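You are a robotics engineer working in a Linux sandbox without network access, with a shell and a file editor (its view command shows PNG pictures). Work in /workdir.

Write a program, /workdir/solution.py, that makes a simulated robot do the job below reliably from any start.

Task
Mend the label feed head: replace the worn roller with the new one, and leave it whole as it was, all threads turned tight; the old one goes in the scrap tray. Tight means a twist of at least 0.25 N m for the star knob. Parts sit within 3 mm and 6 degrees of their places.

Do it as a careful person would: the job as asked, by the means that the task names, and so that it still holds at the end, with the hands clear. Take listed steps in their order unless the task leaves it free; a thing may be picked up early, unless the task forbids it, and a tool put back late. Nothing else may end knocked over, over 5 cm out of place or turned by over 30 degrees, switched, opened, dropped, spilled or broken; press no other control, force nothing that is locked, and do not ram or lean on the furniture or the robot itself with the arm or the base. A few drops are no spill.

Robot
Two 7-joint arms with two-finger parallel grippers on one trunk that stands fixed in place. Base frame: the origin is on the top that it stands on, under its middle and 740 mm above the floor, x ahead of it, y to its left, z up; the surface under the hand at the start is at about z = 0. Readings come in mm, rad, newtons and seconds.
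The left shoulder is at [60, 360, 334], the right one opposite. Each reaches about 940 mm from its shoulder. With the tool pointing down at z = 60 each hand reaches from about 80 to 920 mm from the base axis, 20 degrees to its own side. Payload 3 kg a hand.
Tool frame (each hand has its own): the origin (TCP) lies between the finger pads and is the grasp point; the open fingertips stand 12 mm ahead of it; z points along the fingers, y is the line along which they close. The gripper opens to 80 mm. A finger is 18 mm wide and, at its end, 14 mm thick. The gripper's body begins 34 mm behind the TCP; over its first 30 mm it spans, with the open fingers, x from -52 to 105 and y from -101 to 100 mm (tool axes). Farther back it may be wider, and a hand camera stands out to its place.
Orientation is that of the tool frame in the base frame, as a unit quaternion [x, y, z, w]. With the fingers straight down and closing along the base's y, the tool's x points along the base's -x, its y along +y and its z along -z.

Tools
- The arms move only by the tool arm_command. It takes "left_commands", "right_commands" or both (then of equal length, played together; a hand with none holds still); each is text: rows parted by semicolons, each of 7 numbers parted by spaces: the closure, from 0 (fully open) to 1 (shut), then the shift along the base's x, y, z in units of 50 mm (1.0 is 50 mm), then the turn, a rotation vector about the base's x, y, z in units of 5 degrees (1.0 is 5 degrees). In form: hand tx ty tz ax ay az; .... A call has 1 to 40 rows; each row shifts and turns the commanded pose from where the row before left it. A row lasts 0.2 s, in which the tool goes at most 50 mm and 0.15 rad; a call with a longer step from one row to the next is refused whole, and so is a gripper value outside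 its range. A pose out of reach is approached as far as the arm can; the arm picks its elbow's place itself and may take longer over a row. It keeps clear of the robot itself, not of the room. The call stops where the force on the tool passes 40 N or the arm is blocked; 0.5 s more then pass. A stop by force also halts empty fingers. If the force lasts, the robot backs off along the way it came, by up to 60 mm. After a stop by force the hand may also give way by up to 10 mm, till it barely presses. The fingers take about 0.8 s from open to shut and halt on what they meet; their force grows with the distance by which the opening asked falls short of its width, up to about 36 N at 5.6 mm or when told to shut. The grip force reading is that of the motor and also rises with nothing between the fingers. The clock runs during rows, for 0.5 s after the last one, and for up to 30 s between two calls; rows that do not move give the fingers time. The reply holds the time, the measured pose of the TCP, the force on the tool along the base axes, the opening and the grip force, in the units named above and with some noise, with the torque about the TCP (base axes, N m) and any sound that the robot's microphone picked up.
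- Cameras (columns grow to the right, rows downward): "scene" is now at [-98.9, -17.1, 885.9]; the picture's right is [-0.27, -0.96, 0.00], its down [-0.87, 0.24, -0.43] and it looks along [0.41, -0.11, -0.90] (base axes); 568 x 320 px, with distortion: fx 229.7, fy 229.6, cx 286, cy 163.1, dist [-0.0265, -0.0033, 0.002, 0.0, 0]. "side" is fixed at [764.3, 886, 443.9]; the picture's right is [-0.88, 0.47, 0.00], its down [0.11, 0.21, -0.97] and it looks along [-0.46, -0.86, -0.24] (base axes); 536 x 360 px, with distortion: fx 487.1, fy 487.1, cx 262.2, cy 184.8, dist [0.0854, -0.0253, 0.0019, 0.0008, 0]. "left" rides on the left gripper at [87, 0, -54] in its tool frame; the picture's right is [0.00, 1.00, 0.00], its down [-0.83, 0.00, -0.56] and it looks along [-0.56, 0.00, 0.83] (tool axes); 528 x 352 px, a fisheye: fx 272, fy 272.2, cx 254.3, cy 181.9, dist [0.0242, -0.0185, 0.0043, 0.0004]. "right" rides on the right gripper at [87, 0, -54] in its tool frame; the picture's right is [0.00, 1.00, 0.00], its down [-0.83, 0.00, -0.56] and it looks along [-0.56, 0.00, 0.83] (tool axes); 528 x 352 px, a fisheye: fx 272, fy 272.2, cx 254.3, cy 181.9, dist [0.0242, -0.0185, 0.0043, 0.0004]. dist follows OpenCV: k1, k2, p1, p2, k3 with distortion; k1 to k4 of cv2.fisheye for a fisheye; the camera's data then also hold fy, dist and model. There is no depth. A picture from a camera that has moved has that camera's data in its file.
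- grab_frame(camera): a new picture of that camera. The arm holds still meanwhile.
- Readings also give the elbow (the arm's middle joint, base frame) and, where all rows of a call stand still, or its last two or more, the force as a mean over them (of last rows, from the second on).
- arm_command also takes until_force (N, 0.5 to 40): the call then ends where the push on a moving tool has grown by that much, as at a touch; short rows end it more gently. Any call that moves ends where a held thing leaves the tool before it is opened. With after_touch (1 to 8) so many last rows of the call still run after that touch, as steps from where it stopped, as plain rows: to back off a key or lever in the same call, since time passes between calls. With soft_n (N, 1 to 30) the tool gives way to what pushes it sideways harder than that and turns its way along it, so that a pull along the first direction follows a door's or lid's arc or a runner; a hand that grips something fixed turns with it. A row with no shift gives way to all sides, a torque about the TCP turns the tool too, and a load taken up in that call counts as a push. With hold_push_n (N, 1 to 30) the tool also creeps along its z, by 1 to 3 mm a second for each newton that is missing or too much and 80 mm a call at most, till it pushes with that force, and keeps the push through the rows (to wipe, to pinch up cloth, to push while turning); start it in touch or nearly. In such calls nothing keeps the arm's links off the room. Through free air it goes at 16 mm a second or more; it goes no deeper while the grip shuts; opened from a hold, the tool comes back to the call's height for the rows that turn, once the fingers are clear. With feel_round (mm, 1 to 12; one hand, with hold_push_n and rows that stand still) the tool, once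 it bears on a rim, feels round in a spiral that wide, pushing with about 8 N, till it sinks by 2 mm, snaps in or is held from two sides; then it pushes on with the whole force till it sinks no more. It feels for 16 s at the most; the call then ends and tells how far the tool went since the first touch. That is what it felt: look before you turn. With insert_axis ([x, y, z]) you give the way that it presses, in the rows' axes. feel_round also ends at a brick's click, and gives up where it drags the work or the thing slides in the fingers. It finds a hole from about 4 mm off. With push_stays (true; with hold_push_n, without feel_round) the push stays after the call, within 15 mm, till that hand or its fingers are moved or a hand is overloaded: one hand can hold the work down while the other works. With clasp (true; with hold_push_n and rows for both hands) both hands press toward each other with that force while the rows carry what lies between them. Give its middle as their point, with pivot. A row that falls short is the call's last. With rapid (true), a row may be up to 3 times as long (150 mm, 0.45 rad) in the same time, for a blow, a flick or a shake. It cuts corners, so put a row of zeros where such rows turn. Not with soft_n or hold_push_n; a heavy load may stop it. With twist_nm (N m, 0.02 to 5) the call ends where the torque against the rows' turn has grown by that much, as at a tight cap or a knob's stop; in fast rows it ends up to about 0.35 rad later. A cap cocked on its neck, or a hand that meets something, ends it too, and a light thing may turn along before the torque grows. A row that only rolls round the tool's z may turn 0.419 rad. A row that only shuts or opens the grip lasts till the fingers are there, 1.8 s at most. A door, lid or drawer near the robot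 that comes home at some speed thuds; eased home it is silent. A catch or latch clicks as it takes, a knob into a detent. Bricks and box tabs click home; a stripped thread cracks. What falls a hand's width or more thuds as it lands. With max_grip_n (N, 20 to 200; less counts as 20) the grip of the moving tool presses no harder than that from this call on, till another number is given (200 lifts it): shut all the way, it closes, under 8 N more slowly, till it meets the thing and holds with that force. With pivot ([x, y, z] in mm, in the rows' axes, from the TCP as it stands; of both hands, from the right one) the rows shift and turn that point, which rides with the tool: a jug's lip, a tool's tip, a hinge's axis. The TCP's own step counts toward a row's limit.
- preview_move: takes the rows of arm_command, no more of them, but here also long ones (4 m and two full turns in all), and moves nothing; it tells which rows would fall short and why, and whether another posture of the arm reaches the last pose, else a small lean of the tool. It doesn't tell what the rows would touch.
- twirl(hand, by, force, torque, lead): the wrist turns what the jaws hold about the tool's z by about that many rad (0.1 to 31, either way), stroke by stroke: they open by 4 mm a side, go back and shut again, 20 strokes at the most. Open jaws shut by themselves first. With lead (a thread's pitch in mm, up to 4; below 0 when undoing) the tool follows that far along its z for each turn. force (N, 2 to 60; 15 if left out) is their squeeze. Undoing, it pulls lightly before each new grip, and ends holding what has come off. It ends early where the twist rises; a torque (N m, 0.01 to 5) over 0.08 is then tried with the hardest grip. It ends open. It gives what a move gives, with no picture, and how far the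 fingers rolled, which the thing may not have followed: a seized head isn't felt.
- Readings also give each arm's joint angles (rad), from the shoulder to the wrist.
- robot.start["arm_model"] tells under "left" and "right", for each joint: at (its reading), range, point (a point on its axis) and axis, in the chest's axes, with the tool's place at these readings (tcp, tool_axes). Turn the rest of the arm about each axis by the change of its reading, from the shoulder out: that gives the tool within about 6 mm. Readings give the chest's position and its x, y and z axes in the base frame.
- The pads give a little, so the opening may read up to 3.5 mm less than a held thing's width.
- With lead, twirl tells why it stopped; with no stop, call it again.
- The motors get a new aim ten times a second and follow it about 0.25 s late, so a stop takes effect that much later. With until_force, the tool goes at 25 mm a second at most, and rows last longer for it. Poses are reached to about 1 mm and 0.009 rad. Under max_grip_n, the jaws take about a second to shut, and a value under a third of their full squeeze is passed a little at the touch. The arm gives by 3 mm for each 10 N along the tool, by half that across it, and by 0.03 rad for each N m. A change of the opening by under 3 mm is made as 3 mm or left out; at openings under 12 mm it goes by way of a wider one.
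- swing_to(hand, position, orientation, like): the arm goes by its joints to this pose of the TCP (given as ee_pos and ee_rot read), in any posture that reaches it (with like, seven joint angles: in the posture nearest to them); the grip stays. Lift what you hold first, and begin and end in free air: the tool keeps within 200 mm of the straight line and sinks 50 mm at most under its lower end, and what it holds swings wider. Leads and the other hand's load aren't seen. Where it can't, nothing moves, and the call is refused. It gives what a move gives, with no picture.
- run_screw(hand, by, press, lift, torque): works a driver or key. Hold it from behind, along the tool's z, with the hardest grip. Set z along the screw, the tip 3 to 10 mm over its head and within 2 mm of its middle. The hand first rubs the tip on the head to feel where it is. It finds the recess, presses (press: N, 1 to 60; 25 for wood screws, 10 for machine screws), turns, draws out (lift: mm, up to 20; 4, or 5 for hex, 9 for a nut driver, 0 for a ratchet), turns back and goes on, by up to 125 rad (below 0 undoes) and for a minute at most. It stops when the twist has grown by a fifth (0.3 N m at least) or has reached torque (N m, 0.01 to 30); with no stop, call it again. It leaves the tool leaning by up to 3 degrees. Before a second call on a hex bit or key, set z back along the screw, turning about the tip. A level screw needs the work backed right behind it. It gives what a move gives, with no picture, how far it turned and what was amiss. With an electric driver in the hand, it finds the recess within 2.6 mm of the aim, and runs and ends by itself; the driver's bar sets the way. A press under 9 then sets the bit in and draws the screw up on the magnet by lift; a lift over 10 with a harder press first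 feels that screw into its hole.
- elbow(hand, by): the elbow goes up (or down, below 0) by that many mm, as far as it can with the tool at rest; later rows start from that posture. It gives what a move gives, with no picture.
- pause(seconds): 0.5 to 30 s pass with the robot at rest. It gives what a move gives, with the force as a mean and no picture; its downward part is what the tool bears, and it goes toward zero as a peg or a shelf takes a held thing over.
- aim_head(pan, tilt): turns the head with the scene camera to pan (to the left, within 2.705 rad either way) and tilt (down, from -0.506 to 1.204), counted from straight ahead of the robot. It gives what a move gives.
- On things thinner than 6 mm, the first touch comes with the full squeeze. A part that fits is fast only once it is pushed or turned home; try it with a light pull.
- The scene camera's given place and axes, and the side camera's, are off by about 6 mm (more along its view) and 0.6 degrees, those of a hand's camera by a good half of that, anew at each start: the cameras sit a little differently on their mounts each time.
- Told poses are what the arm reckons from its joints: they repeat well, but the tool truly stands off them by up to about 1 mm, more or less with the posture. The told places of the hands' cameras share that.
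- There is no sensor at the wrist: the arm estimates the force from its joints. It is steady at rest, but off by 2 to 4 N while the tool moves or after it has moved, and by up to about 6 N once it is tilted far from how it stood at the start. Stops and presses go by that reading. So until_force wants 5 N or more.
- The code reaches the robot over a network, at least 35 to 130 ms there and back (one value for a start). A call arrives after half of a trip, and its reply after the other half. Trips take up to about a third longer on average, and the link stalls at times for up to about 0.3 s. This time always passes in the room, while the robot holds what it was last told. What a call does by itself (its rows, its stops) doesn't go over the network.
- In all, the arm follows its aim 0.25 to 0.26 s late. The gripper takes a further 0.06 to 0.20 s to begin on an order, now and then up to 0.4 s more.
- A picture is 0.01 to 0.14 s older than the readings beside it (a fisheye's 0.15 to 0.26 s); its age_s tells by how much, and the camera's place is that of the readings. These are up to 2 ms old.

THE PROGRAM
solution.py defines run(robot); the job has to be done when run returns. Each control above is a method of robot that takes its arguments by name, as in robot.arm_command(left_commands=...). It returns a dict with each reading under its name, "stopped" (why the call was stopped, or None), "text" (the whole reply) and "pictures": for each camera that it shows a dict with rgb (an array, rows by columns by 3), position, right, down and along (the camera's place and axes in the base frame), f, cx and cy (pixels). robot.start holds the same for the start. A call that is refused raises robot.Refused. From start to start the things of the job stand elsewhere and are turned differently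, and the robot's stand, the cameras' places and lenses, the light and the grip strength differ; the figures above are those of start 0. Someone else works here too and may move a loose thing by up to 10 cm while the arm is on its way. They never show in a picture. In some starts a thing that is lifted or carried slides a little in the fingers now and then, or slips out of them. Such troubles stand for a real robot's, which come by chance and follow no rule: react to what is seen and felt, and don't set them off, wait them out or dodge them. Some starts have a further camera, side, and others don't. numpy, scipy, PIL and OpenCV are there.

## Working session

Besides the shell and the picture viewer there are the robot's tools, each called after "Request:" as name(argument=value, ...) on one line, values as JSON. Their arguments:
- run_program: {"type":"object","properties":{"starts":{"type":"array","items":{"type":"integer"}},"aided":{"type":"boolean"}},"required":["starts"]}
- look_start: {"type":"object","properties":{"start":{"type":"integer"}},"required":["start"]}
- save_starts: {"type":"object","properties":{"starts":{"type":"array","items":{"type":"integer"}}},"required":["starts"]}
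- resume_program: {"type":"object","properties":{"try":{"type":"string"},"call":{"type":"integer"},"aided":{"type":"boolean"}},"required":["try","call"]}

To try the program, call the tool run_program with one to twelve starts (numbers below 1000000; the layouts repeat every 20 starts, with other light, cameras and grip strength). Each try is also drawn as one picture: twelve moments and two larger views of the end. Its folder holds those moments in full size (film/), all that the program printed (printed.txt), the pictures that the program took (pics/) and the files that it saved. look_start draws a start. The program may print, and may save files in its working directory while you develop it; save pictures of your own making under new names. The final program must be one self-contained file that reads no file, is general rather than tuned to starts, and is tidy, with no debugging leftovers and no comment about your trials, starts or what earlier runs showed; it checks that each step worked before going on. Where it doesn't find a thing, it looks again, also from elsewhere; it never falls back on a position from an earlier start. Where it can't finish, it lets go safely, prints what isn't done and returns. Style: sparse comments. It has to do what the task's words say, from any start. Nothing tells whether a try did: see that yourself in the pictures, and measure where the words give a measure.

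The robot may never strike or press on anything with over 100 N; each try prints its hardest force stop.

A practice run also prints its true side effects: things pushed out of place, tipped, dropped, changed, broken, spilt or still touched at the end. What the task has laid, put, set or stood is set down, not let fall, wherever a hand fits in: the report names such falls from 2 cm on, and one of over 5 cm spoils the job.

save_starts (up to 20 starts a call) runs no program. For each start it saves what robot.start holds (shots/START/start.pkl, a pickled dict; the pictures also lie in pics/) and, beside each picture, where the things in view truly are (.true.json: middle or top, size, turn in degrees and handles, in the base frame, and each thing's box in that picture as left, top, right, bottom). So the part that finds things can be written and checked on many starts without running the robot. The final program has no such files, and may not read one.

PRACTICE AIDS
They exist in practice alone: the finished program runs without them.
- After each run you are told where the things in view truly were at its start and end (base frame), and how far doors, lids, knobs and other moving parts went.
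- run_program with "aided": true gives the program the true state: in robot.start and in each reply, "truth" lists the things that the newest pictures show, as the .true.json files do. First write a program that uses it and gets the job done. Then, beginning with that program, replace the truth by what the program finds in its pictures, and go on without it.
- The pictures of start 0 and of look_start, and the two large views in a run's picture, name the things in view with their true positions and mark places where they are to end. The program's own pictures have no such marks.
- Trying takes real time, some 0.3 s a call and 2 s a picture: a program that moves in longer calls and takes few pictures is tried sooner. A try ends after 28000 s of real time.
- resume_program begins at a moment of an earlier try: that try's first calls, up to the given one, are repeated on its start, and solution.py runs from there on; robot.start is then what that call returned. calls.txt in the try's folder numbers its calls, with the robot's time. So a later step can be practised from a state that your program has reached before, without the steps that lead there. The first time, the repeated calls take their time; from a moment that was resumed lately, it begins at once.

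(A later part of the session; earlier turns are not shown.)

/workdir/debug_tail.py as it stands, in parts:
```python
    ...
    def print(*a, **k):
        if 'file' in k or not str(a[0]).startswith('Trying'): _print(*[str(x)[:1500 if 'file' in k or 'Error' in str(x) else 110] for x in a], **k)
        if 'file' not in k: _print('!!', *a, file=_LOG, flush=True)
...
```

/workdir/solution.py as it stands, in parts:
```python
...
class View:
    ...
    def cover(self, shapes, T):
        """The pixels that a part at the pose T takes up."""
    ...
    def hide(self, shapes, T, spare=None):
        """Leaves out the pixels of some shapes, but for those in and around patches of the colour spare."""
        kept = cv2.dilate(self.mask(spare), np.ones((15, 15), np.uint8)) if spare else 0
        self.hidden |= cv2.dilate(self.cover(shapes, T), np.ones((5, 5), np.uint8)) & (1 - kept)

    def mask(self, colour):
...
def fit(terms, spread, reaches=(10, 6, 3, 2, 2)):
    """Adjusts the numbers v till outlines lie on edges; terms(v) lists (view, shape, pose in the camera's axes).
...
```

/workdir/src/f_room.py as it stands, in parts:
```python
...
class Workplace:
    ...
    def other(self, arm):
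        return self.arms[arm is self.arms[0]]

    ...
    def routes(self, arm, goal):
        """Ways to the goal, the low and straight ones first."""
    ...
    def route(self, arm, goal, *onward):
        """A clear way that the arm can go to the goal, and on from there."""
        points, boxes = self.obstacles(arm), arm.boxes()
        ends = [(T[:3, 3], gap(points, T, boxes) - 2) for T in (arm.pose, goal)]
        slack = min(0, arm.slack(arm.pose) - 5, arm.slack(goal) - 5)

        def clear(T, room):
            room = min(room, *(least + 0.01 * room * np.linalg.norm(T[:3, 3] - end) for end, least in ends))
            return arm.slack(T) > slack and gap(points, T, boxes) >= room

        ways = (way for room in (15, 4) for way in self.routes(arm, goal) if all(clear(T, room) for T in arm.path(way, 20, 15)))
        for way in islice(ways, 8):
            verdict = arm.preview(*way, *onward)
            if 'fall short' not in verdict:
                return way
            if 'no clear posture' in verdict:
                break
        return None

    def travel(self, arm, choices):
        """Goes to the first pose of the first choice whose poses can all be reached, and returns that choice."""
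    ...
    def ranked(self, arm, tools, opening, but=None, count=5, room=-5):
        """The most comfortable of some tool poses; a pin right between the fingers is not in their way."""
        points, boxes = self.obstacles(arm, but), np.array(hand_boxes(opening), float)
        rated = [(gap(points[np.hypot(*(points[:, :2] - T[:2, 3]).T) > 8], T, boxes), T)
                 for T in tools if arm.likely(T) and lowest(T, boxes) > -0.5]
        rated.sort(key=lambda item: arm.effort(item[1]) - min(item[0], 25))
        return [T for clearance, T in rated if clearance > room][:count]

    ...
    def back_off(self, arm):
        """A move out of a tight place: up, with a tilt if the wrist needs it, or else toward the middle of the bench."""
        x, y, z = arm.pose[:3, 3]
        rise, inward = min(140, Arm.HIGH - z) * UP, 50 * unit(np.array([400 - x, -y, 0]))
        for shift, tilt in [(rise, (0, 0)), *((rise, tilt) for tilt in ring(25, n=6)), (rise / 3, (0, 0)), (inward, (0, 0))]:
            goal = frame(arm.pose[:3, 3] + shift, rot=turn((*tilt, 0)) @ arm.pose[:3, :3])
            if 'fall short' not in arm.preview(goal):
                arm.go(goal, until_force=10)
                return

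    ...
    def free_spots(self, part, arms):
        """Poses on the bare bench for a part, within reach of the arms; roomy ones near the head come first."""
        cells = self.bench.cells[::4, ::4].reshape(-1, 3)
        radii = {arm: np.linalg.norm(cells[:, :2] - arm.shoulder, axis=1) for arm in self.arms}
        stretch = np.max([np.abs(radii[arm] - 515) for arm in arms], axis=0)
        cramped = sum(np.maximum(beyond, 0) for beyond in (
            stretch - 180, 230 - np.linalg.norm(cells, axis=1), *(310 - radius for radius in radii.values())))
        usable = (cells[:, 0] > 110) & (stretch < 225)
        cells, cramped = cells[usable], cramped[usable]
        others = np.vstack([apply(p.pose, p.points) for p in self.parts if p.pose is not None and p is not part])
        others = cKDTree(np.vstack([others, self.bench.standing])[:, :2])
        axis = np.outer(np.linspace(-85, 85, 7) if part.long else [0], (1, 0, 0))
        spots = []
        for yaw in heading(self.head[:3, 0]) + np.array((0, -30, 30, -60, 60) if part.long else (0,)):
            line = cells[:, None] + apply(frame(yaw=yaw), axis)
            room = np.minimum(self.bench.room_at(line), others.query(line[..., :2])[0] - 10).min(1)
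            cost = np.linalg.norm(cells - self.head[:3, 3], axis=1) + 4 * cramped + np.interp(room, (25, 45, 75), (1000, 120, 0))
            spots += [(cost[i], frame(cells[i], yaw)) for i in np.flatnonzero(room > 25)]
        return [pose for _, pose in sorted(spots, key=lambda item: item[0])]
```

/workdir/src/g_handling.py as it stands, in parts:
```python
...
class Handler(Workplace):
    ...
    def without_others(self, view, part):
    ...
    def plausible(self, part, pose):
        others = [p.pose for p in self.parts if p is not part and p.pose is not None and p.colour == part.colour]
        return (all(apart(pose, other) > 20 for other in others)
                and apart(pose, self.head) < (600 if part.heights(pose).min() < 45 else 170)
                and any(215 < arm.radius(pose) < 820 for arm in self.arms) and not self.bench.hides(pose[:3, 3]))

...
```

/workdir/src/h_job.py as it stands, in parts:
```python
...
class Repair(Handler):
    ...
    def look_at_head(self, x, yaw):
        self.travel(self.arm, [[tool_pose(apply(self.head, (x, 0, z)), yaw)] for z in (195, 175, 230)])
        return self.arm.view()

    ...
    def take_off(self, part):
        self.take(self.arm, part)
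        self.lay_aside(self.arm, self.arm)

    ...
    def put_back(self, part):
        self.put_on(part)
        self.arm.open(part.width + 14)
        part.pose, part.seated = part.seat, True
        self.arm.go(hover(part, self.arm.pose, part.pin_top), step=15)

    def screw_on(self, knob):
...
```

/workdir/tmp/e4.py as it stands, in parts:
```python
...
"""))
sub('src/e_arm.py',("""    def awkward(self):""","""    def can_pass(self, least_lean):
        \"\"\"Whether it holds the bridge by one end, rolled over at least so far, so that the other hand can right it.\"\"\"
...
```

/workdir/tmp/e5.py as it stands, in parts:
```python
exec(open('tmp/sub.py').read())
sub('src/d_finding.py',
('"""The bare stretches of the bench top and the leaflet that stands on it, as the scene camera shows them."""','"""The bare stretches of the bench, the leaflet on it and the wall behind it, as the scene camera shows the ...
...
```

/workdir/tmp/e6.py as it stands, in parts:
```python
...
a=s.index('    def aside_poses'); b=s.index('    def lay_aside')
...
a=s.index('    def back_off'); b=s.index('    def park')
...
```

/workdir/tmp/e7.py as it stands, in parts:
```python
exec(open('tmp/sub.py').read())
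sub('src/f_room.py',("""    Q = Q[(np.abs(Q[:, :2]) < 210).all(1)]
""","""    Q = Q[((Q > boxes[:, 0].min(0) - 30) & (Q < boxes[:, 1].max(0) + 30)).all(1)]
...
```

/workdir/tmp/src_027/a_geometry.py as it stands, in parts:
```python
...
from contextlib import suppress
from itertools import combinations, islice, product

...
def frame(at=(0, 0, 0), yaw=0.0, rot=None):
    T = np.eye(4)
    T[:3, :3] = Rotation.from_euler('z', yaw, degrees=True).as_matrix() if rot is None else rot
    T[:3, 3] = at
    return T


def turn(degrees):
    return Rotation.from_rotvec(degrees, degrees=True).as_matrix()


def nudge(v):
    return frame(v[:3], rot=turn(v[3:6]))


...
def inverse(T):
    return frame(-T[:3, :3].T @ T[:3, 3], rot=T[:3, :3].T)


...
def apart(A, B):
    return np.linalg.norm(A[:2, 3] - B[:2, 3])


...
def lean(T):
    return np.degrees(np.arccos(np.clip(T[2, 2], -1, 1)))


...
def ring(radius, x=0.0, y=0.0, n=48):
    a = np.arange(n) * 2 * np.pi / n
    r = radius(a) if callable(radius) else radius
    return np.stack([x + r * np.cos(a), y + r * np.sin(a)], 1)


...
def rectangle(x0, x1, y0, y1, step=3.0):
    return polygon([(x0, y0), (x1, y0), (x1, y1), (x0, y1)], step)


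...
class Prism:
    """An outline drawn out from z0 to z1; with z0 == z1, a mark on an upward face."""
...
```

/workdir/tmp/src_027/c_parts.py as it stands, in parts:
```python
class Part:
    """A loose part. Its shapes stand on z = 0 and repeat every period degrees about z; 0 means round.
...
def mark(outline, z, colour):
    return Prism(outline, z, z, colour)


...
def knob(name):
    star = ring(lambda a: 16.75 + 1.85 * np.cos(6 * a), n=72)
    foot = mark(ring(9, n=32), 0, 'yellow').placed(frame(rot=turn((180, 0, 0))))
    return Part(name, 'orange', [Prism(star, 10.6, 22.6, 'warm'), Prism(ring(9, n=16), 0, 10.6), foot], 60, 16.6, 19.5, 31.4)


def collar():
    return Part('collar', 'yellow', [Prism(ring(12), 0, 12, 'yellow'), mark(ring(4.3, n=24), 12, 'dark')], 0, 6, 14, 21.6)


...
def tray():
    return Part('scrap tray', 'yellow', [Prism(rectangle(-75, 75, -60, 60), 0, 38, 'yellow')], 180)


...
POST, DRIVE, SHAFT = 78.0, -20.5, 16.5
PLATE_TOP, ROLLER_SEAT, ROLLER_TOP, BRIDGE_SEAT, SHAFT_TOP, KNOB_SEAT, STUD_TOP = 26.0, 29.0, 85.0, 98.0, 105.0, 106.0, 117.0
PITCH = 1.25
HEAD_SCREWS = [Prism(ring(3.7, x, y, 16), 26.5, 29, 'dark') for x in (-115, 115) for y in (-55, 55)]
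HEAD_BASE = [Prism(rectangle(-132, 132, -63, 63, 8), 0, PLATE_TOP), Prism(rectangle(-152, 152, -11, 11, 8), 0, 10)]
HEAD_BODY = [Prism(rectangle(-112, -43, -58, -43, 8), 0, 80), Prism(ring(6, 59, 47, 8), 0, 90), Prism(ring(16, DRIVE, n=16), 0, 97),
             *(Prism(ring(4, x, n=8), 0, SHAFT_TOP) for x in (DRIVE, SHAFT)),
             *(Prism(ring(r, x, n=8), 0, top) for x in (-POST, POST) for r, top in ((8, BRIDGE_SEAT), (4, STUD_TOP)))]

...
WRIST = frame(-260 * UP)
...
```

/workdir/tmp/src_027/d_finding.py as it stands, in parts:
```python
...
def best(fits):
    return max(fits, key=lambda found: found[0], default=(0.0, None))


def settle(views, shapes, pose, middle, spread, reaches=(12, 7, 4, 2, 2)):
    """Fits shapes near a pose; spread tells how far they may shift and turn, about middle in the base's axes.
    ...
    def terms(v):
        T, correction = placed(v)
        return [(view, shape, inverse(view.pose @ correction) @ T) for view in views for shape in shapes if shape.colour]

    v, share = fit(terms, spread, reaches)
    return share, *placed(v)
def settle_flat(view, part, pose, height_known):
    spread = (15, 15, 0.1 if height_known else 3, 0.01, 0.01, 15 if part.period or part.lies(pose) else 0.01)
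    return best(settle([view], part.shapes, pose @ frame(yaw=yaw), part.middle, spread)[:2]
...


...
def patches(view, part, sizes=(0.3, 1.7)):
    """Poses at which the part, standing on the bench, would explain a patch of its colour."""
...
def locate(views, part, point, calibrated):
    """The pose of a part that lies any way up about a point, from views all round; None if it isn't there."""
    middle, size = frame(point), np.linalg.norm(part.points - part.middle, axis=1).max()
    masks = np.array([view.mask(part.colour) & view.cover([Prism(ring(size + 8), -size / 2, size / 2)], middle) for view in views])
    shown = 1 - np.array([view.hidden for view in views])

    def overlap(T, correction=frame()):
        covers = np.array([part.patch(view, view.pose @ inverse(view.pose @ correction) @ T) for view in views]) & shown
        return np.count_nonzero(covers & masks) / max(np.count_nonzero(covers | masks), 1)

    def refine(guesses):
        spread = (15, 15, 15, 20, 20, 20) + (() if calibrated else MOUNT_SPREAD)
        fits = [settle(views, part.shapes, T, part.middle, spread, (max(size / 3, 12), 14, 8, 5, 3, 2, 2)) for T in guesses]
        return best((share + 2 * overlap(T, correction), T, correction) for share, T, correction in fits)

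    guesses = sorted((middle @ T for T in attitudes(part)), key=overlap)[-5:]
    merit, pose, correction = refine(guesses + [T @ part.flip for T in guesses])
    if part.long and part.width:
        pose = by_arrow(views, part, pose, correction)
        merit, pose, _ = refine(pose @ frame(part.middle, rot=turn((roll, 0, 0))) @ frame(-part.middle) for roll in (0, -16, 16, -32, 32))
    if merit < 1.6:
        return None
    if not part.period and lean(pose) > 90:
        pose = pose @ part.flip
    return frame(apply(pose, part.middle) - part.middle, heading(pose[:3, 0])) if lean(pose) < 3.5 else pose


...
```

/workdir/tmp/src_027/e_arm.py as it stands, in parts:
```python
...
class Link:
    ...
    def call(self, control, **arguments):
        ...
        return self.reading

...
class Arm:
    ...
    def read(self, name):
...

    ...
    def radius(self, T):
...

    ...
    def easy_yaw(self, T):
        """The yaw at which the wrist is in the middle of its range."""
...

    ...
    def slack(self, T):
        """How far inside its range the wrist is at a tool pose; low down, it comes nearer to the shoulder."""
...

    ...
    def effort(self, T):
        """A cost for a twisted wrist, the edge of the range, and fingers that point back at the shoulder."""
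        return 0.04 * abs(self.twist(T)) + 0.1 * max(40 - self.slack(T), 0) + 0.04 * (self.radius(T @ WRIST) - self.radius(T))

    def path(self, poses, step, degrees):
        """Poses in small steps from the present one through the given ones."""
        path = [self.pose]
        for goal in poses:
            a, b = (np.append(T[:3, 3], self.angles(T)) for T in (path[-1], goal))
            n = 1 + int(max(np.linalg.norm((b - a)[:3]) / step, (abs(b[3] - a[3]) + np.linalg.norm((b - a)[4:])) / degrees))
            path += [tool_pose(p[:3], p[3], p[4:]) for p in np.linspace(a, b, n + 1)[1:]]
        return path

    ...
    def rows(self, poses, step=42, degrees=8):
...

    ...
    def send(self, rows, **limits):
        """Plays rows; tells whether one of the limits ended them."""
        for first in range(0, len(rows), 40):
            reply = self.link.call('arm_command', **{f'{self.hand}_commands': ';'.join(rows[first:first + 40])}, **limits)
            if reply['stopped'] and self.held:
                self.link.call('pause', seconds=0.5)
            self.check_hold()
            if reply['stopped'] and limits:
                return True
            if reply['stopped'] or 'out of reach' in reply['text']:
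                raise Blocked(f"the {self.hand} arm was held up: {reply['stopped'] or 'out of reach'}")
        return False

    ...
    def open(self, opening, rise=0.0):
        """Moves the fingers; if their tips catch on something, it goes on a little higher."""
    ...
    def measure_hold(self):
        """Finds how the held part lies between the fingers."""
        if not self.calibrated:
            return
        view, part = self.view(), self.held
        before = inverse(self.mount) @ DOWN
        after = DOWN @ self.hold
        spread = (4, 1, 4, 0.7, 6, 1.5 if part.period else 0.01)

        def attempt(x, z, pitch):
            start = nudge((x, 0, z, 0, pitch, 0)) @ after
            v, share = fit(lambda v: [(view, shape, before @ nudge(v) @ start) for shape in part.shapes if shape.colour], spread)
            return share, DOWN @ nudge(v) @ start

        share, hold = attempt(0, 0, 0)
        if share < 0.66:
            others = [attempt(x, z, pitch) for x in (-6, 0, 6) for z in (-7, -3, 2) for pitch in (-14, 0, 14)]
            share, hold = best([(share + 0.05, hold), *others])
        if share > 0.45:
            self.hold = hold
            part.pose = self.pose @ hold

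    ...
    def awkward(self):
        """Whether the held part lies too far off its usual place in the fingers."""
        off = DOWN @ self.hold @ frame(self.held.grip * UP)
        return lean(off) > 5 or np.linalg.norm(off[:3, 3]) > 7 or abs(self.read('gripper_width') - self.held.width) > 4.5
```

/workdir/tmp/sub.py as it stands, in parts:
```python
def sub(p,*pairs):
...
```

```bash
cd /workdir && cat src/g_handling.py
```

```text
def turns(part):
    """The turns about its axis that leave a part the same; the bridge goes on one way round only."""
    return [frame(yaw=yaw) for yaw in range(0, 360, {0: 10, 60: 60, 180: 360}[part.period])]


def grip_frames(part):
    """Frames at a part's core, with y along a line for the fingers to close on and z toward its top."""
    frames = [part.pose @ part.facing @ T for T in turns(part) if not part.long or lean(part.pose) < 45]
    if part.lies(part.pose):
        ends = [part.pose] + ([] if part.period else [part.pose @ part.flip])
        frames = [T @ frame(yaw=heading(T[2]) + yaw) for T in ends for yaw in (0, 180)]
    return [T @ frame(part.core * UP) for T in frames]


def off_centre(T, x, roll):
    return T @ nudge((x, 0, 0, roll, 0, 0))


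def grip_kinds(part):
    """Openings, frames and slants: for the usual grip, then for ones that only get a part out of a tight place."""
    yield part.width + 26, grip_frames(part), [0]
    yield part.width + 14, grip_frames(part), range(0, 136, 15)
    core, slants = part.pose @ frame(part.core * UP), range(0, 46, 15)
    if part.long:
        for places in ((-88, -65), range(-36, 91, 14)):
            ways = product((0, 180), places, (0, 90, -90, 180))
            yield part.width + 10, [off_centre(core @ frame(yaw=yaw), x, roll) for yaw, x, roll in ways], slants
    else:
        yield part.width + 8, [raised(T, 3) for T in grip_frames(part)], range(0, 136, 15)
        widest = 2 * np.linalg.norm(part.points - part.middle, axis=1).max()
        yield widest + 10, [frame(core[:3, 3], yaw) for yaw in range(0, 360, 15)], slants


def hover(part, tool, top=None):
    """The tool above a grip, with the fingertips clear of the part."""
    return at_level(tool, (top or part.heights(part.pose).max()) + 28)


class Handler(Workplace):
    """Finds loose parts, picks them up and sets them down."""

    def look_down(self, arm, place, heights, twists):
        """Views from above a place or, where the arm can't get there, from nearer the middle of the bench."""
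        spots = [frame(place + shift * unit((400, 0, place[2]) - place)) for shift in (0, 70, 140)]
        spots = [(arm.bearing(spot), np.clip(arm.radius(spot), Arm.NEAR + 20, Arm.FAR - 45)) for spot in spots]
        for twist in twists:
            points = self.obstacles(arm)
            looks = [arm.polar(*spot, place[2] + height, twist + more)
                     for spot, more, height in product(spots, (0, -30, 30), heights)]
            with suppress(Blocked):
                self.travel(arm, ([look] for look in looks if gap(points, look, arm.boxes()) > 10))
                yield arm.view()

    def calibrate_on(self, arm, part):
        views = list(self.look_down(arm, apply(part.pose, part.middle), (85, 140), (-80, 80)))
        if len(views) > 1:
            share, pose, correction = calibrate(views, part.shapes, part.pose)
            if share > 0.55:
                part.pose, arm.mount, arm.calibrated = pose, arm.mount @ correction, True

    def without_others(self, view, part):
        for other in self.parts:
            if other is not part and other.pose is not None and not (other is self.tray and part.colour != 'yellow'):
                view.hide(other.shapes, other.pose, part.colour if other.seated and other.colour != part.colour else None)
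        if part is self.worn:
            view.hide(HEAD_BODY, self.head)
            view.hide(TRUNK[:2], frame())
        return view

    def plausible(self, part, pose):
        others = [p.pose for p in self.parts if p is not part and p.pose is not None and p.colour == part.colour]
        return (all(apart(pose, other) > 20 for other in others)
                and apart(pose, self.head) < (600 if part.heights(pose).min() < 45 else 170)
                and any(215 < arm.radius(pose) < 820 for arm in self.arms) and not self.bench.hides(pose[:3, 3]))

    def in_tray(self, point, margin):
        return self.tray.pose is not None and all(np.abs(apply(inverse(self.tray.pose), point)[:2]) + margin < (75, 60))

    def grounded(self, part, pose, within):
        """The pose on the bench, the tray's floor or the head's plate, if that is what the part lies on."""
        middle = apply(pose, part.middle)
        on_plate = all(np.abs(apply(inverse(self.head), middle)[:2]) < (125, 65))
        floor = PLATE_TOP if on_plate else TRAY_FLOOR if self.in_tray(middle, 0) else 0
        above = part.heights(pose).min() - floor
        return raised(pose, -above) if above < within else pose

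    def sight(self, arm, part):
        """Checks a part's pose with the hand camera, and follows it if it was moved; loses it if it isn't seen."""
        view = arm.view()
        if arm.held:
            view.hide(arm.held.shapes, view.tool @ arm.hold)
        for guess in [part.pose] + (patches(view, part)[:4] if lean(part.pose) < 1 else []):
            flips = (0, 180) if part is self.bridge else (0,)
            share, pose = best(settle_flat(view, part, guess @ frame(yaw=flip), arm.calibrated) for flip in flips)
            if share > (0.6 if part.width and lean(pose) < 1 else 0.45) and self.plausible(part, pose):
                part.pose = pose
                return True
        part.lose()
        return False

    def nearest_arm(self, place):
        strains = {arm: max(arm.strain(frame(place)), 230) + arm.parked - 40 * arm.calibrated for arm in self.arms}
        return min(self.arms, key=strains.get)

    def lookouts(self, place):
        """Views for a search: round the place, with the scene camera, then over the whole bench."""
        yield from self.look_down(self.nearest_arm(place), place * (1, 1, 0), (260, 200), (-90, 90))
        for pan in (0.0, 0.4, -0.4):
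            yield self.overview(pan)
        for place in np.array([(380, y, 0) for y in (-350, 0, 350)], float):
            yield from self.look_down(self.nearest_arm(place), place, (330,), (-90, 90))

    def search(self, part):
        """Finds a part that has fallen or was moved, whichever way up it lies."""
        tried = []
        for view in self.lookouts(part.last_place):
            poses = [pose for pose in patches(self.without_others(view, part), part, (0.25, 3)) if self.plausible(part, pose)]
            poses = [pose for pose in poses if all(apart(pose, other) > 30 for other in tried)]
            if poses:
                tried.append(min(poses, key=lambda pose: apart(pose, frame(part.last_place))))
                if self.examine(part, apply(tried[-1], part.middle)):
                    return
        raise Mishap(f'the {part.name} is not in sight')

    def examine(self, part, place):
        """Looks at a place from three sides, and again if the part shows some way off; tells whether it is there."""
        for _ in range(2):
            arm, aim = self.nearest_arm(place), place
            views = self.look_down(arm, aim, (130, 180, 230), (110, 0, -110))
            place, views = triangulate([self.without_others(view, part) for view in views], part, aim)
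            if place is None:
                return False
            if np.linalg.norm(place - aim) < 45:
                break
        pose = locate(views, part, place, arm.calibrated)
        if pose is None or not self.plausible(part, pose):
            return False
        part.seated = part.seat is not None and apart(pose, part.seat) < 3 and lean(pose) < 1
        part.pose = part.seat if part.seated else self.grounded(part, pose, 4.5 if arm.calibrated else 9)
        return True

    def grips(self, arm, part, frames, slants):
        """Tool poses for taking a part, the least slanting first."""
        boxes, floor = np.array(hand_boxes(arm.opening), float), part.heights(part.pose).min()
        for slant in slants:
            tools = []
            for T, way in product(frames, {slant, -slant}):
                tool = T @ nudge((0, 0, 0, 0, way, 0)) @ frame((part.grip - part.core) * UP) @ DOWN
                short = max(floor + 0.9 - lowest(tool, boxes), 0)
                if short < 9 and lean(tool @ DOWN) < 55:
                    tools.append(raised(tool, short))
            yield from self.ranked(arm, tools, arm.opening, part, count=3, room=-5 if part.seated else 1.5)

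    def approach(self, arm, part):
        """Brings the open hand above a part and returns the grip: the usual one if there is room, else any."""
        for opening, frames, slants in grip_kinds(part):
            arm.open(opening)
            try:
                return self.travel(arm, ([hover(part, T), T] for T in self.grips(arm, part, frames, slants)))[1]
            except Blocked:
                continue
        arm.balks.append(part.pose)
        raise Blocked(f'the {arm.hand} hand can not get at the {part.name}')

    def grasp(self, arm, part, tool):
        if arm.go(tool, step=4, until_force=10) and arm.pose[2, 3] > tool[2, 3] + 2.5:
            self.bump(apply(arm.pose, [(0, side * (arm.opening / 2 + 12), 10) for side in (1, -1)]))
            arm.go(raised(arm.pose, 30))
            part.lose()
            raise Mishap(f'the fingers met something on their way to the {part.name}')
        arm.align(tool, 0.6)
        arm.shut(part)

    def pick(self, arm, part):
        for _ in range(5):
            if not arm.calibrated:
                self.calibrate_on(arm, part)
            tool = self.approach(arm, part)
            before = part.pose
            if not self.sight(arm, part):
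                raise Mishap(f'the {part.name} is not where it was')
            axis, period = (2, 360) if part.lies(before) else (0, part.period)
            turned = wrap(heading(part.pose[:3, axis]) - heading(before[:3, axis]), period) if period else 0
            tool = frame(part.pose[:3, 3], turned) @ frame(-before[:3, 3]) @ tool
            if apart(part.pose, before) < 12 and abs(turned) < 8 and self.ranked(arm, [tool], arm.opening, part, room=0):
                arm.go(raised(hover(part, tool), -8))
                self.grasp(arm, part, tool)
                arm.go(raised(arm.pose, 25), step=12)
                return
        raise Mishap(f'the {part.name} could not be picked up')

    def stance(self, arm):
        """The held part on the bench, as upright as the hand allows without touching the bench itself."""
        part, boxes = arm.held, np.array(hand_boxes(arm.release_opening()), float)
        options = []
        for slant in range(-60, 61):
            T = nudge((0, 0, 0, 0, slant, 0)) @ DOWN @ arm.hold
            T = frame(yaw=-heading(T[:3, 0])) @ T
            if part.long and 45 < lean(T) < 135:
                T = frame(rot=turn((22 * np.sign(T[1, 2]), 0, 0))) @ T  # From its edge, it then sinks down face up.
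            T = frame((*-apply(T, part.middle)[:2], -part.heights(T).min())) @ T
            short = max(2 + min(abs(slant) / 10, 2) - lowest(T @ inverse(arm.hold), boxes), 0)
            if short < 9:
                options.append((-lean(T) - apply(T, part.middle)[2] - 0.2 * abs(slant) - 0.3 * short, raised(T, short)))
        if not options:
            raise Mishap(f'the {part.name} can not be set down as it is held')
        return best(options)[1]

    def set_down(self, arm, part, goal):
        """Lowers the held part to the goal, which it is above, and lets go."""
        arm.measure_hold()
        arm.go(raised(goal @ inverse(arm.hold), 6), step=15)
        arm.lift(-6.5, 6)
        if part.pose[2, 3] > goal[2, 3] + 4.5:
            self.bump([part.pose[:3, 3]])
            arm.go(raised(arm.pose, 25))
            raise Mishap(f'something lies in the way of the {part.name}')
        arm.open(arm.release_opening(), rise=1.5)
        part.pose = goal
        arm.go(hover(part, arm.pose), step=20)

    def let_go(self, arm):
        """Lowers the held part onto whatever is below it, and opens the hand."""
        part = arm.held
        arm.lift(-part.heights(part.pose).min(), 6)
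        arm.open(arm.release_opening(), rise=1.5)
        part.lose()
        arm.go(raised(arm.pose, 40), until_force=10)

    def hand_over(self, giver, taker):
        """Passes the bridge, held near one end, to the other hand, which takes it a quarter turn nearer its top."""
        part = giver.held
        middle = frame(part.middle, 0 if inverse(giver.hold)[0, 3] > 0 else 180)
        held = inverse(giver.hold @ middle)
        roll = 90 * round(heading((-held[2, 2], held[1, 2])) / 90)
        quarter = -90 * np.sign(roll)
        between = giver.hold @ off_centre(middle, 0, roll + quarter / 2)
        self.travel(giver, [[nudge((x, 0, 270, 0, -10, 0)) @ frame(yaw=90 * giver.side) @ inverse(between)] for x in (420, 460, 380)])
        giver.measure_hold()
        taker.open(part.width + 16)
        if taker.parked:
            taker.parked = False
            taker.swing(0, 430)
        grip = part.pose @ off_centre(middle, max(held[0, 3] - 145, -85), roll + quarter) @ frame(8 * UP) @ DOWN
        self.travel(taker, [[grip @ frame(-50 * UP), grip]])
        taker.go(grip, step=4, until_force=10)
        taker.shut(part)
        giver.open(60)
        giver.go(giver.pose @ frame(-50 * UP))
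        self.park(giver)

    def aside_poses(self, arm, taker, stance):
        """Tool poses for leaving the held part; first the easy ones that leave the taker room for its grip."""
        part, tried, hard = arm.held, [], []
        opening, retake = part.width + 26, part.facing @ frame(part.grip * UP) @ DOWN
        if not part.long and lean(stance) > 33:  # It will tip over, and be righted by a slanting grip.
            retake = frame(20 * UP, heading(stance[:3, 2])) @ nudge((0, 0, 0, 0, 45, 0)) @ DOWN

        def releases(poses):
            return self.ranked(arm, [T @ stance @ inverse(arm.hold) for T in poses], opening, count=1, room=15)

        for spot in self.free_spots(part, (arm, taker))[:400]:
            if len(tried) > 12 or any(apart(spot, other) < 30 for other in tried):
                continue
            poses = [spot @ frame(yaw=yaw) for yaw in range(0, 360, 360 if part.long else 15)]
            for anyhow in releases(poses):
                tried.append(spot)
                hard.append(anyhow)
                grips = self.ranked(taker, [T @ retake for T in poses], opening, part, count=24, room=12)
                for tool in releases(T @ inverse(retake) for T in grips if taker.effort(T) < 7):
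                    if arm.effort(tool) < 7 and self.bench.room_at(apply(tool, [[-130 * UP]])).item() > 25:
                        yield tool
        yield from hard

    def lay_aside(self, arm, taker):
        part = arm.held
        arm.measure_hold()
        stance = self.stance(arm)
        _, tool = self.travel(arm, ([raised(T, 30), T] for T in self.aside_poses(arm, taker, stance)))
        self.set_down(arm, part, tool @ arm.hold)
        if lean(stance) > 6:
            part.lose()
        else:
            part.pose = frame((*part.pose[:2, 3], 0), heading(part.pose[:3, 0]))
            self.sight(arm, part)
        if part.pose is None:
            self.search(part)
```

```bash
cd /workdir && cat src/h_job.py; cat tmp/sub.py
```

```text
STROKE = 240
ATTEMPTS = 9


class Repair(Handler):
    arm = None

    def survey(self):
        for pan in (0.0, 0.5, -0.5):
            scene = self.overview(pan)
            rough = find_head(scene)
            if rough is not None:
                break
        else:
            raise Mishap('the feed head is not in sight')
        self.head, self.bench = rough, Bench(scene, rough)
        self.arm = min(self.arms, key=lambda arm: arm.strain(rough))
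        self.measure_head()
        correction = self.head[:3, 3] - rough[:3, 3]
        self.scene_error = self.scene_error + correction
        scene.pose = frame(correction) @ scene.pose
        self.bench = Bench(scene, self.head)
        for part in (self.new, self.tray):
            part.pose = next((pose for pose in patches(scene, part) if self.plausible(part, pose)), None)
            part.last_place = self.head[:3, 3]
        if self.tray.pose is not None:
            self.tray.pose = best(settle_flat(scene, self.tray, self.tray.pose @ frame(yaw=yaw), True) for yaw in (0, 60, 120))[1]
        for part in (self.new, self.tray):
            if part.pose is None:
                self.search(part)

    def look_at_head(self, x, yaw):
        self.travel(self.arm, [[tool_pose(apply(self.head, (x, 0, z)), yaw)] for z in (195, 175, 230)])
        return self.arm.view()

    def look_across_head(self):
        easy = self.arm.easy_yaw(self.head)
        return self.look_at_head(0, easy + wrap(heading(self.head[:3, 1]) - easy, 180))

    def measure_head(self):
        arm = self.arm
        views = [self.look_across_head()]
        head = find_head(views[0])
        if head is None:
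            raise Mishap('the hand camera does not show the feed head')
        self.head = head
        views += [self.look_at_head(x, arm.easy_yaw(head) + twist * arm.side) for x, twist in ((-55, -125), (55, -5), (0, 115))]
        stars = [settle_flat(views[0], self.knobs[0], head @ frame((x, 0, KNOB_SEAT)), False)[1] for x in (-POST, POST)]
        stars = [self.knobs[0].shapes[0].placed(frame((x, 0, KNOB_SEAT), heading((inverse(head) @ star)[:3, 0])))
                 for x, star in zip((-POST, POST), stars)]
        fits = []
        for flip in (frame(), frame(yaw=180)):
            shapes = [shape.placed(flip @ frame(BRIDGE_SEAT * UP)) for shape in self.bridge.shapes]
            share, pose, correction = calibrate(views, HEAD_SCREWS + stars + shapes, head)
            fits.append((share, pose @ flip, correction))
        share, head, correction = best(fits)
        if share < 0.5:
            raise Mishap('the feed head could not be measured')
        self.head, arm.mount, arm.calibrated = head, arm.mount @ correction, True
        self.bridge.facing = frame(yaw=0 if abs(arm.twist(head @ DOWN)) < 90 else 180)
        for part, x, z, top in ((self.knobs[0], -POST, KNOB_SEAT, STUD_TOP), (self.knobs[1], POST, KNOB_SEAT, STUD_TOP),
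                                (self.bridge, 0, BRIDGE_SEAT, STUD_TOP), (self.collar, SHAFT, ROLLER_TOP, SHAFT_TOP),
                                (self.worn, SHAFT, ROLLER_SEAT, SHAFT_TOP), (self.new, SHAFT, ROLLER_SEAT, SHAFT_TOP)):
            part.seat, part.pin_top = self.head @ frame((x, 0, z)), top
            if part is not self.new:
                part.pose, part.seated = part.seat, True

    def grip_knob(self, knob, twist):
        """Takes a knob that sits on its stud, with the wrist at about that twist."""
        arm = self.arm
        arm.open(knob.width + 18)
        tool = tool_pose(knob.pose[:3, 3] + knob.grip * UP, arm.easy_yaw(knob.seat) + twist)
        self.travel(arm, [[hover(knob, tool), tool]])
        share, pose = settle_flat(arm.view(), knob, knob.pose, False)
        if share < 0.55 or apart(pose, knob.seat) > 4:
            knob.lose()
            raise Mishap(f'the {knob.name} is not on its stud')
        knob.pose = frame((*knob.seat[:2, 3], max(pose[2, 3], KNOB_SEAT)), heading(pose[:3, 0]))
        tool = self.knob_grip(knob, twist)
        arm.go(raised(hover(knob, tool), -10))
        self.grasp(arm, knob, tool)

    def knob_grip(self, knob, twist):
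        yaw = self.arm.easy_yaw(knob.seat) + twist
        return tool_pose(knob.pose[:3, 3] + knob.grip * UP, yaw + wrap(heading(knob.pose[:3, 0]) - yaw, 60))

    def regrip(self, knob, twist):
        arm = self.arm
        knob.pose = frame((*knob.seat[:2, 3], knob.pose[2, 3]), heading(knob.pose[:3, 0]))
        tool = self.knob_grip(knob, twist)
        arm.open(knob.width + 18)
        arm.spin(arm.twist(tool) - arm.twist(arm.pose))
        arm.align(tool, 0.7)
        arm.shut(knob)

    def unscrew(self, knob):
        arm = self.arm
        self.grip_knob(knob, -STROKE / 2)
        for _ in range(20):
            height = knob.pose[2, 3] + PITCH * STROKE / 360
            arm.spin(STROKE, PITCH * STROKE / 360)
            if height > KNOB_SEAT + 7:
                before = arm.pose
                arm.go(raised(before, 3), step=1.5)
                if arm.pose[2, 3] > before[2, 3] + 2:
                    return
                arm.send([arm.row((0, 0, -3))])
            knob.pose = at_level(knob.pose, min(height, KNOB_SEAT + 8.5))
            self.regrip(knob, -STROKE / 2)
        raise Unfinished(f'the {knob.name} does not come off')

    def pull_off(self, part):
        arm = self.arm
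        if part in self.knobs:
            self.unscrew(part)
        else:
            arm.open(part.width + 14)
            tools = self.grips(arm, part, grip_frames(part), [0])
            _, tool = self.travel(arm, [[hover(part, T, part.pin_top), T] for T in tools])
            arm.align(hover(part, tool, part.pin_top), 0.6)
            self.grasp(arm, part, tool)
        part.seated = False
        if arm.lift(part.pin_top + 14 - part.pose[2, 3], 18):
            raise Mishap(f'the {part.name} sticks')

    def take(self, arm, part):
        """Gets a part into this hand, by way of the other one if need be."""
        other = self.other(arm)
        if arm.held is part:
            return
        if part.pose is None:
            self.search(part)
        beyond = other is self.arm if part.seated else arm.strain(part.pose) > max(other.strain(part.pose), 230)
        if other.held is part or beyond:
            self.take(other, part)
            if other.can_pass(60):
                return self.hand_over(other, arm)
            self.lay_aside(other, arm)
        if part.seated:
            self.pull_off(part)
        else:
            self.pick(arm, part)
        if arm is self.arm and arm.can_pass(120):
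            self.hand_over(arm, other)
            self.take(arm, part)

    def take_well(self, arm, part):
        for _ in range(6):
            self.take(arm, part)
            arm.measure_hold()
            if not arm.awkward():
                return
            self.lay_aside(arm, arm)
        raise Mishap(f'the {part.name} does not lie well in the fingers')

    def take_off(self, part):
        self.take(self.arm, part)
        self.lay_aside(self.arm, self.arm)

    def tray_spots(self, arm):
        spots = [self.tray.pose @ frame((x, y, TRAY_FLOOR)) for x in (0, -20, 20, -40, 40) for y in (0, -24, 24)]
        spots = [spot for spot in spots if Arm.NEAR + 3 < arm.radius(spot) < Arm.FAR]
        return sorted(spots, key=lambda spot: apart(spot, self.tray.pose) + 1.5 * max(arm.strain(spot), 220))

    def scrapped(self):
        return self.worn.pose is not None and self.in_tray(apply(self.worn.pose, self.worn.middle), 10)

    def scrap(self):
        if self.scrapped() and all(any(apart(place, self.worn.pose) < 30 for place in arm.balks) for arm in self.arms):
            print('The worn roller fell into the tray, and neither hand can set it down anew.')
            return
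        if self.tray.pose is None:
            self.empty_hands()
            self.search(self.tray)
        strains = {arm: min(map(arm.strain, self.tray_spots(arm)), default=np.inf) for arm in self.arms}
        arm = self.arm if strains[self.arm] < 225 else min(self.arms, key=strains.get)
        self.take_well(arm, self.worn)
        tools = [spot @ T @ inverse(arm.hold) for spot in self.tray_spots(arm)[:3] for T in turns(self.worn)]
        _, tool = self.travel(arm, [[raised(T, 75), T] for T in self.ranked(arm, tools, 60, self.tray)])
        goal = tool @ arm.hold
        if not self.sight(arm, self.tray) or not self.in_tray(goal[:3, 3], 30):
            raise Mishap('the scrap tray is not where it was')
        self.set_down(arm, self.worn, goal)
        if not self.sight(arm, self.worn):
            self.search(self.worn)
        if not self.scrapped():
            raise Mishap('the worn roller is not in the tray')

    def put_on(self, part):
        """Slides the held part onto its pin, down to its seat or, a knob, to the start of the thread."""
        arm = self.arm
        self.take_well(arm, part)
        tools = [part.seat @ T @ inverse(arm.hold) for T in turns(part)]
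        over = part.pin_top - part.seat[2, 3]
        _, tool = self.travel(arm, [[raised(T, over + 14), T] for T in self.ranked(arm, tools, part.width + 14)])
        goal = tool @ arm.hold
        home = STUD_TOP - 2.5 if part in self.knobs else part.seat[2, 3] + 1.8
        for offset in np.vstack([np.zeros((2, 2)), ring(1.2, n=6), ring(2.3, n=8)]):
            arm.measure_hold()
            tool = frame((*offset, 0)) @ goal @ inverse(arm.hold)
            arm.go(raised(tool, over + 4), step=10)
            arm.align(raised(tool, over + 4))
            arm.lift(part.seat[2, 3] - 2.5 - part.pose[2, 3], 8)
            if home < part.pose[2, 3] < min(part.pin_top, SHAFT_TOP) - 4:
                arm.lift(part.seat[2, 3] - 2.5 - part.pose[2, 3], 14)
            if part.pose[2, 3] < home:
                return
            if arm.lift(part.pin_top + 5 - part.pose[2, 3], 18):
                if part in self.knobs:
                    return  # The thread has caught it.
                raise Mishap(f'the {part.name} sticks')
        raise Mishap(f'the {part.name} does not go on')

    def put_back(self, part):
        self.put_on(part)
        self.arm.open(part.width + 14)
        part.pose, part.seated = part.seat, True
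        self.arm.go(hover(part, self.arm.pose, part.pin_top), step=15)

    def screw_on(self, knob):
        arm = self.arm
        if knob.seated:
            self.grip_knob(knob, STROKE / 2)
        else:
            self.put_on(knob)
            knob.seated = True
            self.regrip(knob, STROKE / 2)
        for _ in range(20):
            height = knob.pose[2, 3] - PITCH * STROKE / 360
            stopped = arm.spin(-STROKE, -PITCH * STROKE / 360, twist_nm=0.35)
            knob.pose = at_level(knob.pose, height)
            if stopped or height < KNOB_SEAT - 1:
                arm.measure_hold()
            if stopped and knob.pose[2, 3] < KNOB_SEAT + 1.2:
                break
            self.regrip(knob, STROKE / 2)
        else:
            raise Mishap(f'the {knob.name} does not run down')
        self.regrip(knob, 0)
        arm.held = None
        text = self.link.call('twirl', hand=arm.hand, by=3, force=30, lead=PITCH, torque=0.6)['text']
        arm.open(knob.width + 18)
        knob.pose = at_level(knob.pose, KNOB_SEAT)
        arm.go(hover(knob, arm.pose), step=15)
        if 'rose to the torque' not in text:
            raise Mishap(f'the {knob.name} is not tight yet')

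    def inspect(self):
        view = self.look_across_head()
        for part in (*self.knobs, self.bridge):
            share, pose = settle_flat(view, part, part.seat, part is self.bridge)
            if share < 0.45 or np.linalg.norm(pose[:3, 3] - part.seat[:3, 3]) > 3:
                raise Unfinished(f'the {part.name} does not look seated')
            view.hide(part.shapes, pose)

    def steps(self):
        return [('find the feed head', self.survey),
                *((f'take off the {p.name}', lambda p=p: self.take_off(p)) for p in (*self.knobs, self.bridge, self.collar)),
                ('put the worn roller in the scrap tray', self.scrap),
                *((f'put on the {p.name}', lambda p=p: self.put_back(p)) for p in (self.new, self.collar, self.bridge)),
                *((f'tighten the {p.name}', lambda p=p: self.screw_on(p)) for p in self.knobs),
                ('check the head', self.inspect)]

    def empty_hands(self):
        for arm in self.arms:
            if arm.held and arm.held.seated:
                arm.open(arm.held.width + 18)
            elif arm.held:
                try:
                    self.lay_aside(arm, arm)
                except Blocked:
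                    if arm.held:
                        self.let_go(arm)

    def withdraw(self):
        self.empty_hands()
        for arm in self.arms:
            self.park(arm)

    def persist(self, step):
        """Runs a step till it works; after repeated trouble, it begins afresh with the arms withdrawn."""
        afresh = False
        for attempt in range(1, ATTEMPTS + 1):
            try:
                if afresh:
                    self.withdraw()
                return step()
            except (Mishap, self.link.robot.Refused) as mishap:
                print(f'Trying again: {mishap}.')
                afresh = attempt % 3 == 0 or isinstance(mishap, Blocked) and not any(arm.held for arm in self.arms)
        raise Unfinished('it went wrong too often')


def run(robot):
    repair = Repair(robot)
    steps = repair.steps()
    try:
        while steps:
            repair.persist(steps[0][1])
            steps.pop(0)
        print('The feed head is mended.')
    except Unfinished as reason:
        print(f"Stopped, as {reason}. Not done: {'; '.join(name for name, _ in steps)}.")
    try:
        repair.persist(repair.withdraw)
    except Unfinished:
        print('The arms could not be withdrawn.')
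def sub(p,*pairs):
    s=open(p).read()
    for a,b in pairs:
        assert s.count(a)==1,(p,a,s.count(a)); s=s.replace(a,b)
    open(p,'w').write(s)
```

```bash
cd /workdir && cp solution.py tmp/solution_before_tidy.py && rm -rf tmp/src_028 && cp -r src tmp/src_028 && cat > tmp/tidy.py <<'EOF'
exec(open('tmp/sub.py').read())
sub('src/c_parts.py',
("""    return Part(name, 'orange', [Prism(star, 10.6, 22.6, 'warm'), Prism(ring(9, n=16), 0, 10.6), foot], 60, 16.6, 19.5, 31.4)
""","""    shapes = [Prism(star, 10.6, 22.6, 'warm'), Prism(ring(9, n=16), 0, 10.6), foot]
    return Part(name, 'orange', shapes, 60, 16.6, 19.5, 31.4)
"""),
("""    return Part('collar', 'yellow', [Prism(ring(12), 0, 12, 'yellow'), mark(ring(4.3, n=24), 12, 'dark')], 0, 6, 14, 21.6)
""","""    shapes = [Prism(ring(12), 0, 12, 'yellow'), mark(ring(4.3, n=24), 12, 'dark')]
    return Part('collar', 'yellow', shapes, 0, 6, 14, 21.6)
"""),
("""PLATE_TOP, ROLLER_SEAT, ROLLER_TOP, BRIDGE_SEAT, SHAFT_TOP, KNOB_SEAT, STUD_TOP = 26.0, 29.0, 85.0, 98.0, 105.0, 106.0, 117.0
""","""ROLLER_SEAT, BRIDGE_SEAT, KNOB_SEAT = 29.0, 98.0, 106.0
PLATE_TOP, ROLLER_TOP, SHAFT_TOP, STUD_TOP = 26.0, 85.0, 105.0, 117.0
"""),
("""HEAD_BODY = [Prism(rectangle(-112, -43, -58, -43, 8), 0, 80), Prism(ring(6, 59, 47, 8), 0, 90), Prism(ring(16, DRIVE, n=16), 0, 97),
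             *(Prism(ring(4, x, n=8), 0, SHAFT_TOP) for x in (DRIVE, SHAFT)),
""","""HEAD_BODY = [Prism(rectangle(-112, -43, -58, -43, 8), 0, 80), Prism(ring(6, 59, 47, 8), 0, 90),
             Prism(ring(16, DRIVE, n=16), 0, 97), *(Prism(ring(4, x, n=8), 0, SHAFT_TOP) for x in (DRIVE, SHAFT)),
"""))
sub('src/d_finding.py',
("""        return [(view, shape, inverse(view.pose @ correction) @ T) for view in views for shape in shapes if shape.colour]
""","""        return [(view, shape, inverse(view.pose @ correction) @ T)
                for view in views for shape in shapes if shape.colour]
"""),
("""    masks = np.array([view.mask(part.colour) & view.cover([Prism(ring(size + 8), -size / 2, size / 2)], middle) for view in views])
""","""    around = [Prism(ring(size + 8), -size / 2, size / 2)]
    masks = np.array([view.mask(part.colour) & view.cover(around, middle) for view in views])
"""),
("""        fits = [settle(views, part.shapes, T, part.middle, spread, (max(size / 3, 12), 14, 8, 5, 3, 2, 2)) for T in guesses]
""","""        reaches = (max(size / 3, 12), 14, 8, 5, 3, 2, 2)
        fits = [settle(views, part.shapes, T, part.middle, spread, reaches) for T in guesses]
"""),
("""        merit, pose, _ = refine(pose @ frame(part.middle, rot=turn((roll, 0, 0))) @ frame(-part.middle) for roll in (0, -16, 16, -32, 32))
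""","""        merit, pose, _ = refine(pose @ frame(part.middle, rot=turn((roll, 0, 0))) @ frame(-part.middle)
                                for roll in (0, -16, 16, -32, 32))
"""))
sub('src/e_arm.py',
("""        return 0.04 * abs(self.twist(T)) + 0.1 * max(40 - self.slack(T), 0) + 0.04 * (self.radius(T @ WRIST) - self.radius(T))
""","""        inward = self.radius(T @ WRIST) - self.radius(T)
        return 0.04 * abs(self.twist(T)) + 0.1 * max(40 - self.slack(T), 0) + 0.04 * inward
"""),
("""            n = 1 + int(max(np.linalg.norm((b - a)[:3]) / step, (abs(b[3] - a[3]) + np.linalg.norm((b - a)[4:])) / degrees))
""","""            shifted, turned = np.linalg.norm((b - a)[:3]), abs(b[3] - a[3]) + np.linalg.norm((b - a)[4:])
            n = 1 + int(max(shifted / step, turned / degrees))
"""),
("""            reply = self.link.call('arm_command', **{f'{self.hand}_commands': ';'.join(rows[first:first + 40])}, **limits)
""","""            commands = {f'{self.hand}_commands': ';'.join(rows[first:first + 40])}
            reply = self.link.call('arm_command', **commands, **limits)
"""),
("""        spread = (4, 1, 4, 0.7, 6, 1.5 if part.period else 0.01)

""","""        spread = (4, 1, 4, 0.7, 6, 1.5 if part.period else 0.01)
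        shapes = [shape for shape in part.shapes if shape.colour]

"""),
("""            v, share = fit(lambda v: [(view, shape, before @ nudge(v) @ start) for shape in part.shapes if shape.colour], spread)
""","""            v, share = fit(lambda v: [(view, shape, before @ nudge(v) @ start) for shape in shapes], spread)
"""),
("""        return lean(off) > 5 or np.linalg.norm(off[:3, 3]) > 7 or abs(self.read('gripper_width') - self.held.width) > 4.5
""","""        misfit = abs(self.read('gripper_width') - self.held.width)
        return lean(off) > 5 or np.linalg.norm(off[:3, 3]) > 7 or misfit > 4.5
"""))
sub('src/f_room.py',
("""        ways = (way for room in (15, 4) for way in self.routes(arm, goal) if all(clear(T, room) for T in arm.path(way, 20, 15)))
""","""        ways = (way for room in (15, 4) for way in self.routes(arm, goal)
                if all(clear(T, room) for T in arm.path(way, 20, 15)))
"""),
('''        """A move out of a tight place: up, with a tilt if the wrist needs it, or else toward the middle of the bench."""
''','''        """A move out of a tight place: up, with a tilt if the wrist needs it, or else toward the bench's middle."""
'''),
("""        for shift, tilt in [(rise, (0, 0)), *((rise, tilt) for tilt in ring(25, n=6)), (rise / 3, (0, 0)), (inward, (0, 0))]:
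""","""        tilted = [(rise, tilt) for tilt in ring(25, n=6)]
        for shift, tilt in [(rise, (0, 0)), *tilted, (rise / 3, (0, 0)), (inward, (0, 0))]:
"""),
("""        spots = []
        for yaw in heading""","""        base_cost = np.linalg.norm(cells - self.head[:3, 3], axis=1) + 4 * cramped
        spots = []
        for yaw in heading"""),
("""            cost = np.linalg.norm(cells - self.head[:3, 3], axis=1) + 4 * cramped + np.interp(room, (25, 45, 75), (1000, 120, 0))
""","""            cost = base_cost + np.interp(room, (25, 45, 75), (1000, 120, 0))
"""))
sub('src/g_handling.py',
("""                view.hide(other.shapes, other.pose, part.colour if other.seated and other.colour != part.colour else None)
""","""                spare = part.colour if other.seated and other.colour != part.colour else None
                view.hide(other.shapes, other.pose, spare)
"""),
("""            poses = [pose for pose in patches(self.without_others(view, part), part, (0.25, 3)) if self.plausible(part, pose)]
            poses = [pose for pose in poses if all(apart(pose, other) > 30 for other in tried)]
""","""            poses = [pose for pose in patches(self.without_others(view, part), part, (0.25, 3))
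                     if self.plausible(part, pose) and all(apart(pose, other) > 30 for other in tried)]
"""),
("""            if apart(part.pose, before) < 12 and abs(turned) < 8 and self.ranked(arm, [tool], arm.opening, part, room=0):
""","""            as_expected = apart(part.pose, before) < 12 and abs(turned) < 8
            if as_expected and self.ranked(arm, [tool], arm.opening, part, room=0):
"""),
("""        self.travel(giver, [[nudge((x, 0, 270, 0, -10, 0)) @ frame(yaw=90 * giver.side) @ inverse(between)] for x in (420, 460, 380)])
""","""        meetings = [nudge((x, 0, 270, 0, -10, 0)) @ frame(yaw=90 * giver.side) for x in (420, 460, 380)]
        self.travel(giver, [[meeting @ inverse(between)] for meeting in meetings])
"""))
sub('src/h_job.py',
("""            self.tray.pose = best(settle_flat(scene, self.tray, self.tray.pose @ frame(yaw=yaw), True) for yaw in (0, 60, 120))[1]
""","""            guesses = [self.tray.pose @ frame(yaw=yaw) for yaw in (0, 60, 120)]
            _, self.tray.pose = best(settle_flat(scene, self.tray, guess, True) for guess in guesses)
"""),
("""        views += [self.look_at_head(x, arm.easy_yaw(head) + twist * arm.side) for x, twist in ((-55, -125), (55, -5), (0, 115))]
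""","""        views += [self.look_at_head(x, arm.easy_yaw(head) + twist * arm.side)
                  for x, twist in ((-55, -125), (55, -5), (0, 115))]
"""),
("""        return [('find the feed head', self.survey),
                *((f'take off the {p.name}', lambda p=p: self.take_off(p)) for p in (*self.knobs, self.bridge, self.collar)),
                ('put the worn roller in the scrap tray', self.scrap),
                *((f'put on the {p.name}', lambda p=p: self.put_back(p)) for p in (self.new, self.collar, self.bridge)),
                *((f'tighten the {p.name}', lambda p=p: self.screw_on(p)) for p in self.knobs),
""","""        def each(verb, action, *parts):
            return [(f'{verb} the {part.name}', partial(action, part)) for part in parts]

        return [('find the feed head', self.survey),
                *each('take off', self.take_off, *self.knobs, self.bridge, self.collar),
                ('put the worn roller in the scrap tray', self.scrap),
                *each('put on', self.put_back, self.new, self.collar, self.bridge),
                *each('tighten', self.screw_on, *self.knobs),
"""))
sub('src/a_geometry.py',("from itertools import","from functools import partial\nfrom itertools import"))
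EOF
python tmp/tidy.py && python build.py final && awk 'length>120' solution.py; python - <<'EOF'
import ast,re,collections,builtins
s=open('/workdir/solution.py').read()
t=ast.parse(s)
names=collections.Counter(re.findall(r'[A-Za-z_][A-Za-z_0-9]*',s))
defs=[n.name for n in ast.walk(t) if isinstance(n,(ast.FunctionDef,ast.ClassDef))]
stores={n.id for n in ast.walk(t) if isinstance(n,ast.Name) and isinstance(n.ctx,ast.Store)}|{n.attr for n in ast.walk(t) if isinstance(n,ast.Attribute) and isinstance(n.ctx,ast.Store)}
imps=[a.asname or a.name for n in ast.walk(t) if isinstance(n,(ast.Import,ast.ImportFrom)) for a in n.names]
print('once:',[n for n in [*defs,*stores,*imps] if names[n]<2])
args={a.arg for n in ast.walk(t) if isinstance(n,ast.arguments) for a in [*n.args,*n.kwonlyargs,*( [n.vararg] if n.vararg else []),*([n.kwarg] if n.kwarg else [])]}
exc={n.name for n in ast.walk(t) if isinstance(n,ast.ExceptHandler)}
loads={n.id for n in ast.walk(t) if isinstance(n,ast.Name) and isinstance(n.ctx,ast.Load)}
print('undefined:',loads-stores-set(defs)-set(imps)-args-exc-set(dir(builtins)))
# unused args / locals per function
for f in ast.walk(t):
    if isinstance(f,ast.FunctionDef):
        L={n.id for n in ast.walk(f) if isinstance(n,ast.Name) and isinstance(n.ctx,ast.Load)}
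        S={n.id for n in ast.walk(f) if isinstance(n,ast.Name) and isinstance(n.ctx,ast.Store)}|{a.arg for a in f.args.args}
        u=S-L-{'_','self'}
        if u: print(f.name,u)
EOF
diff tmp/solution_before_tidy.py solution.py | grep -c '^[<>]'; python -c "import solution"
```

```text
1584 lines
once: []
undefined: set()
angles {'x', 'y'}
80
```

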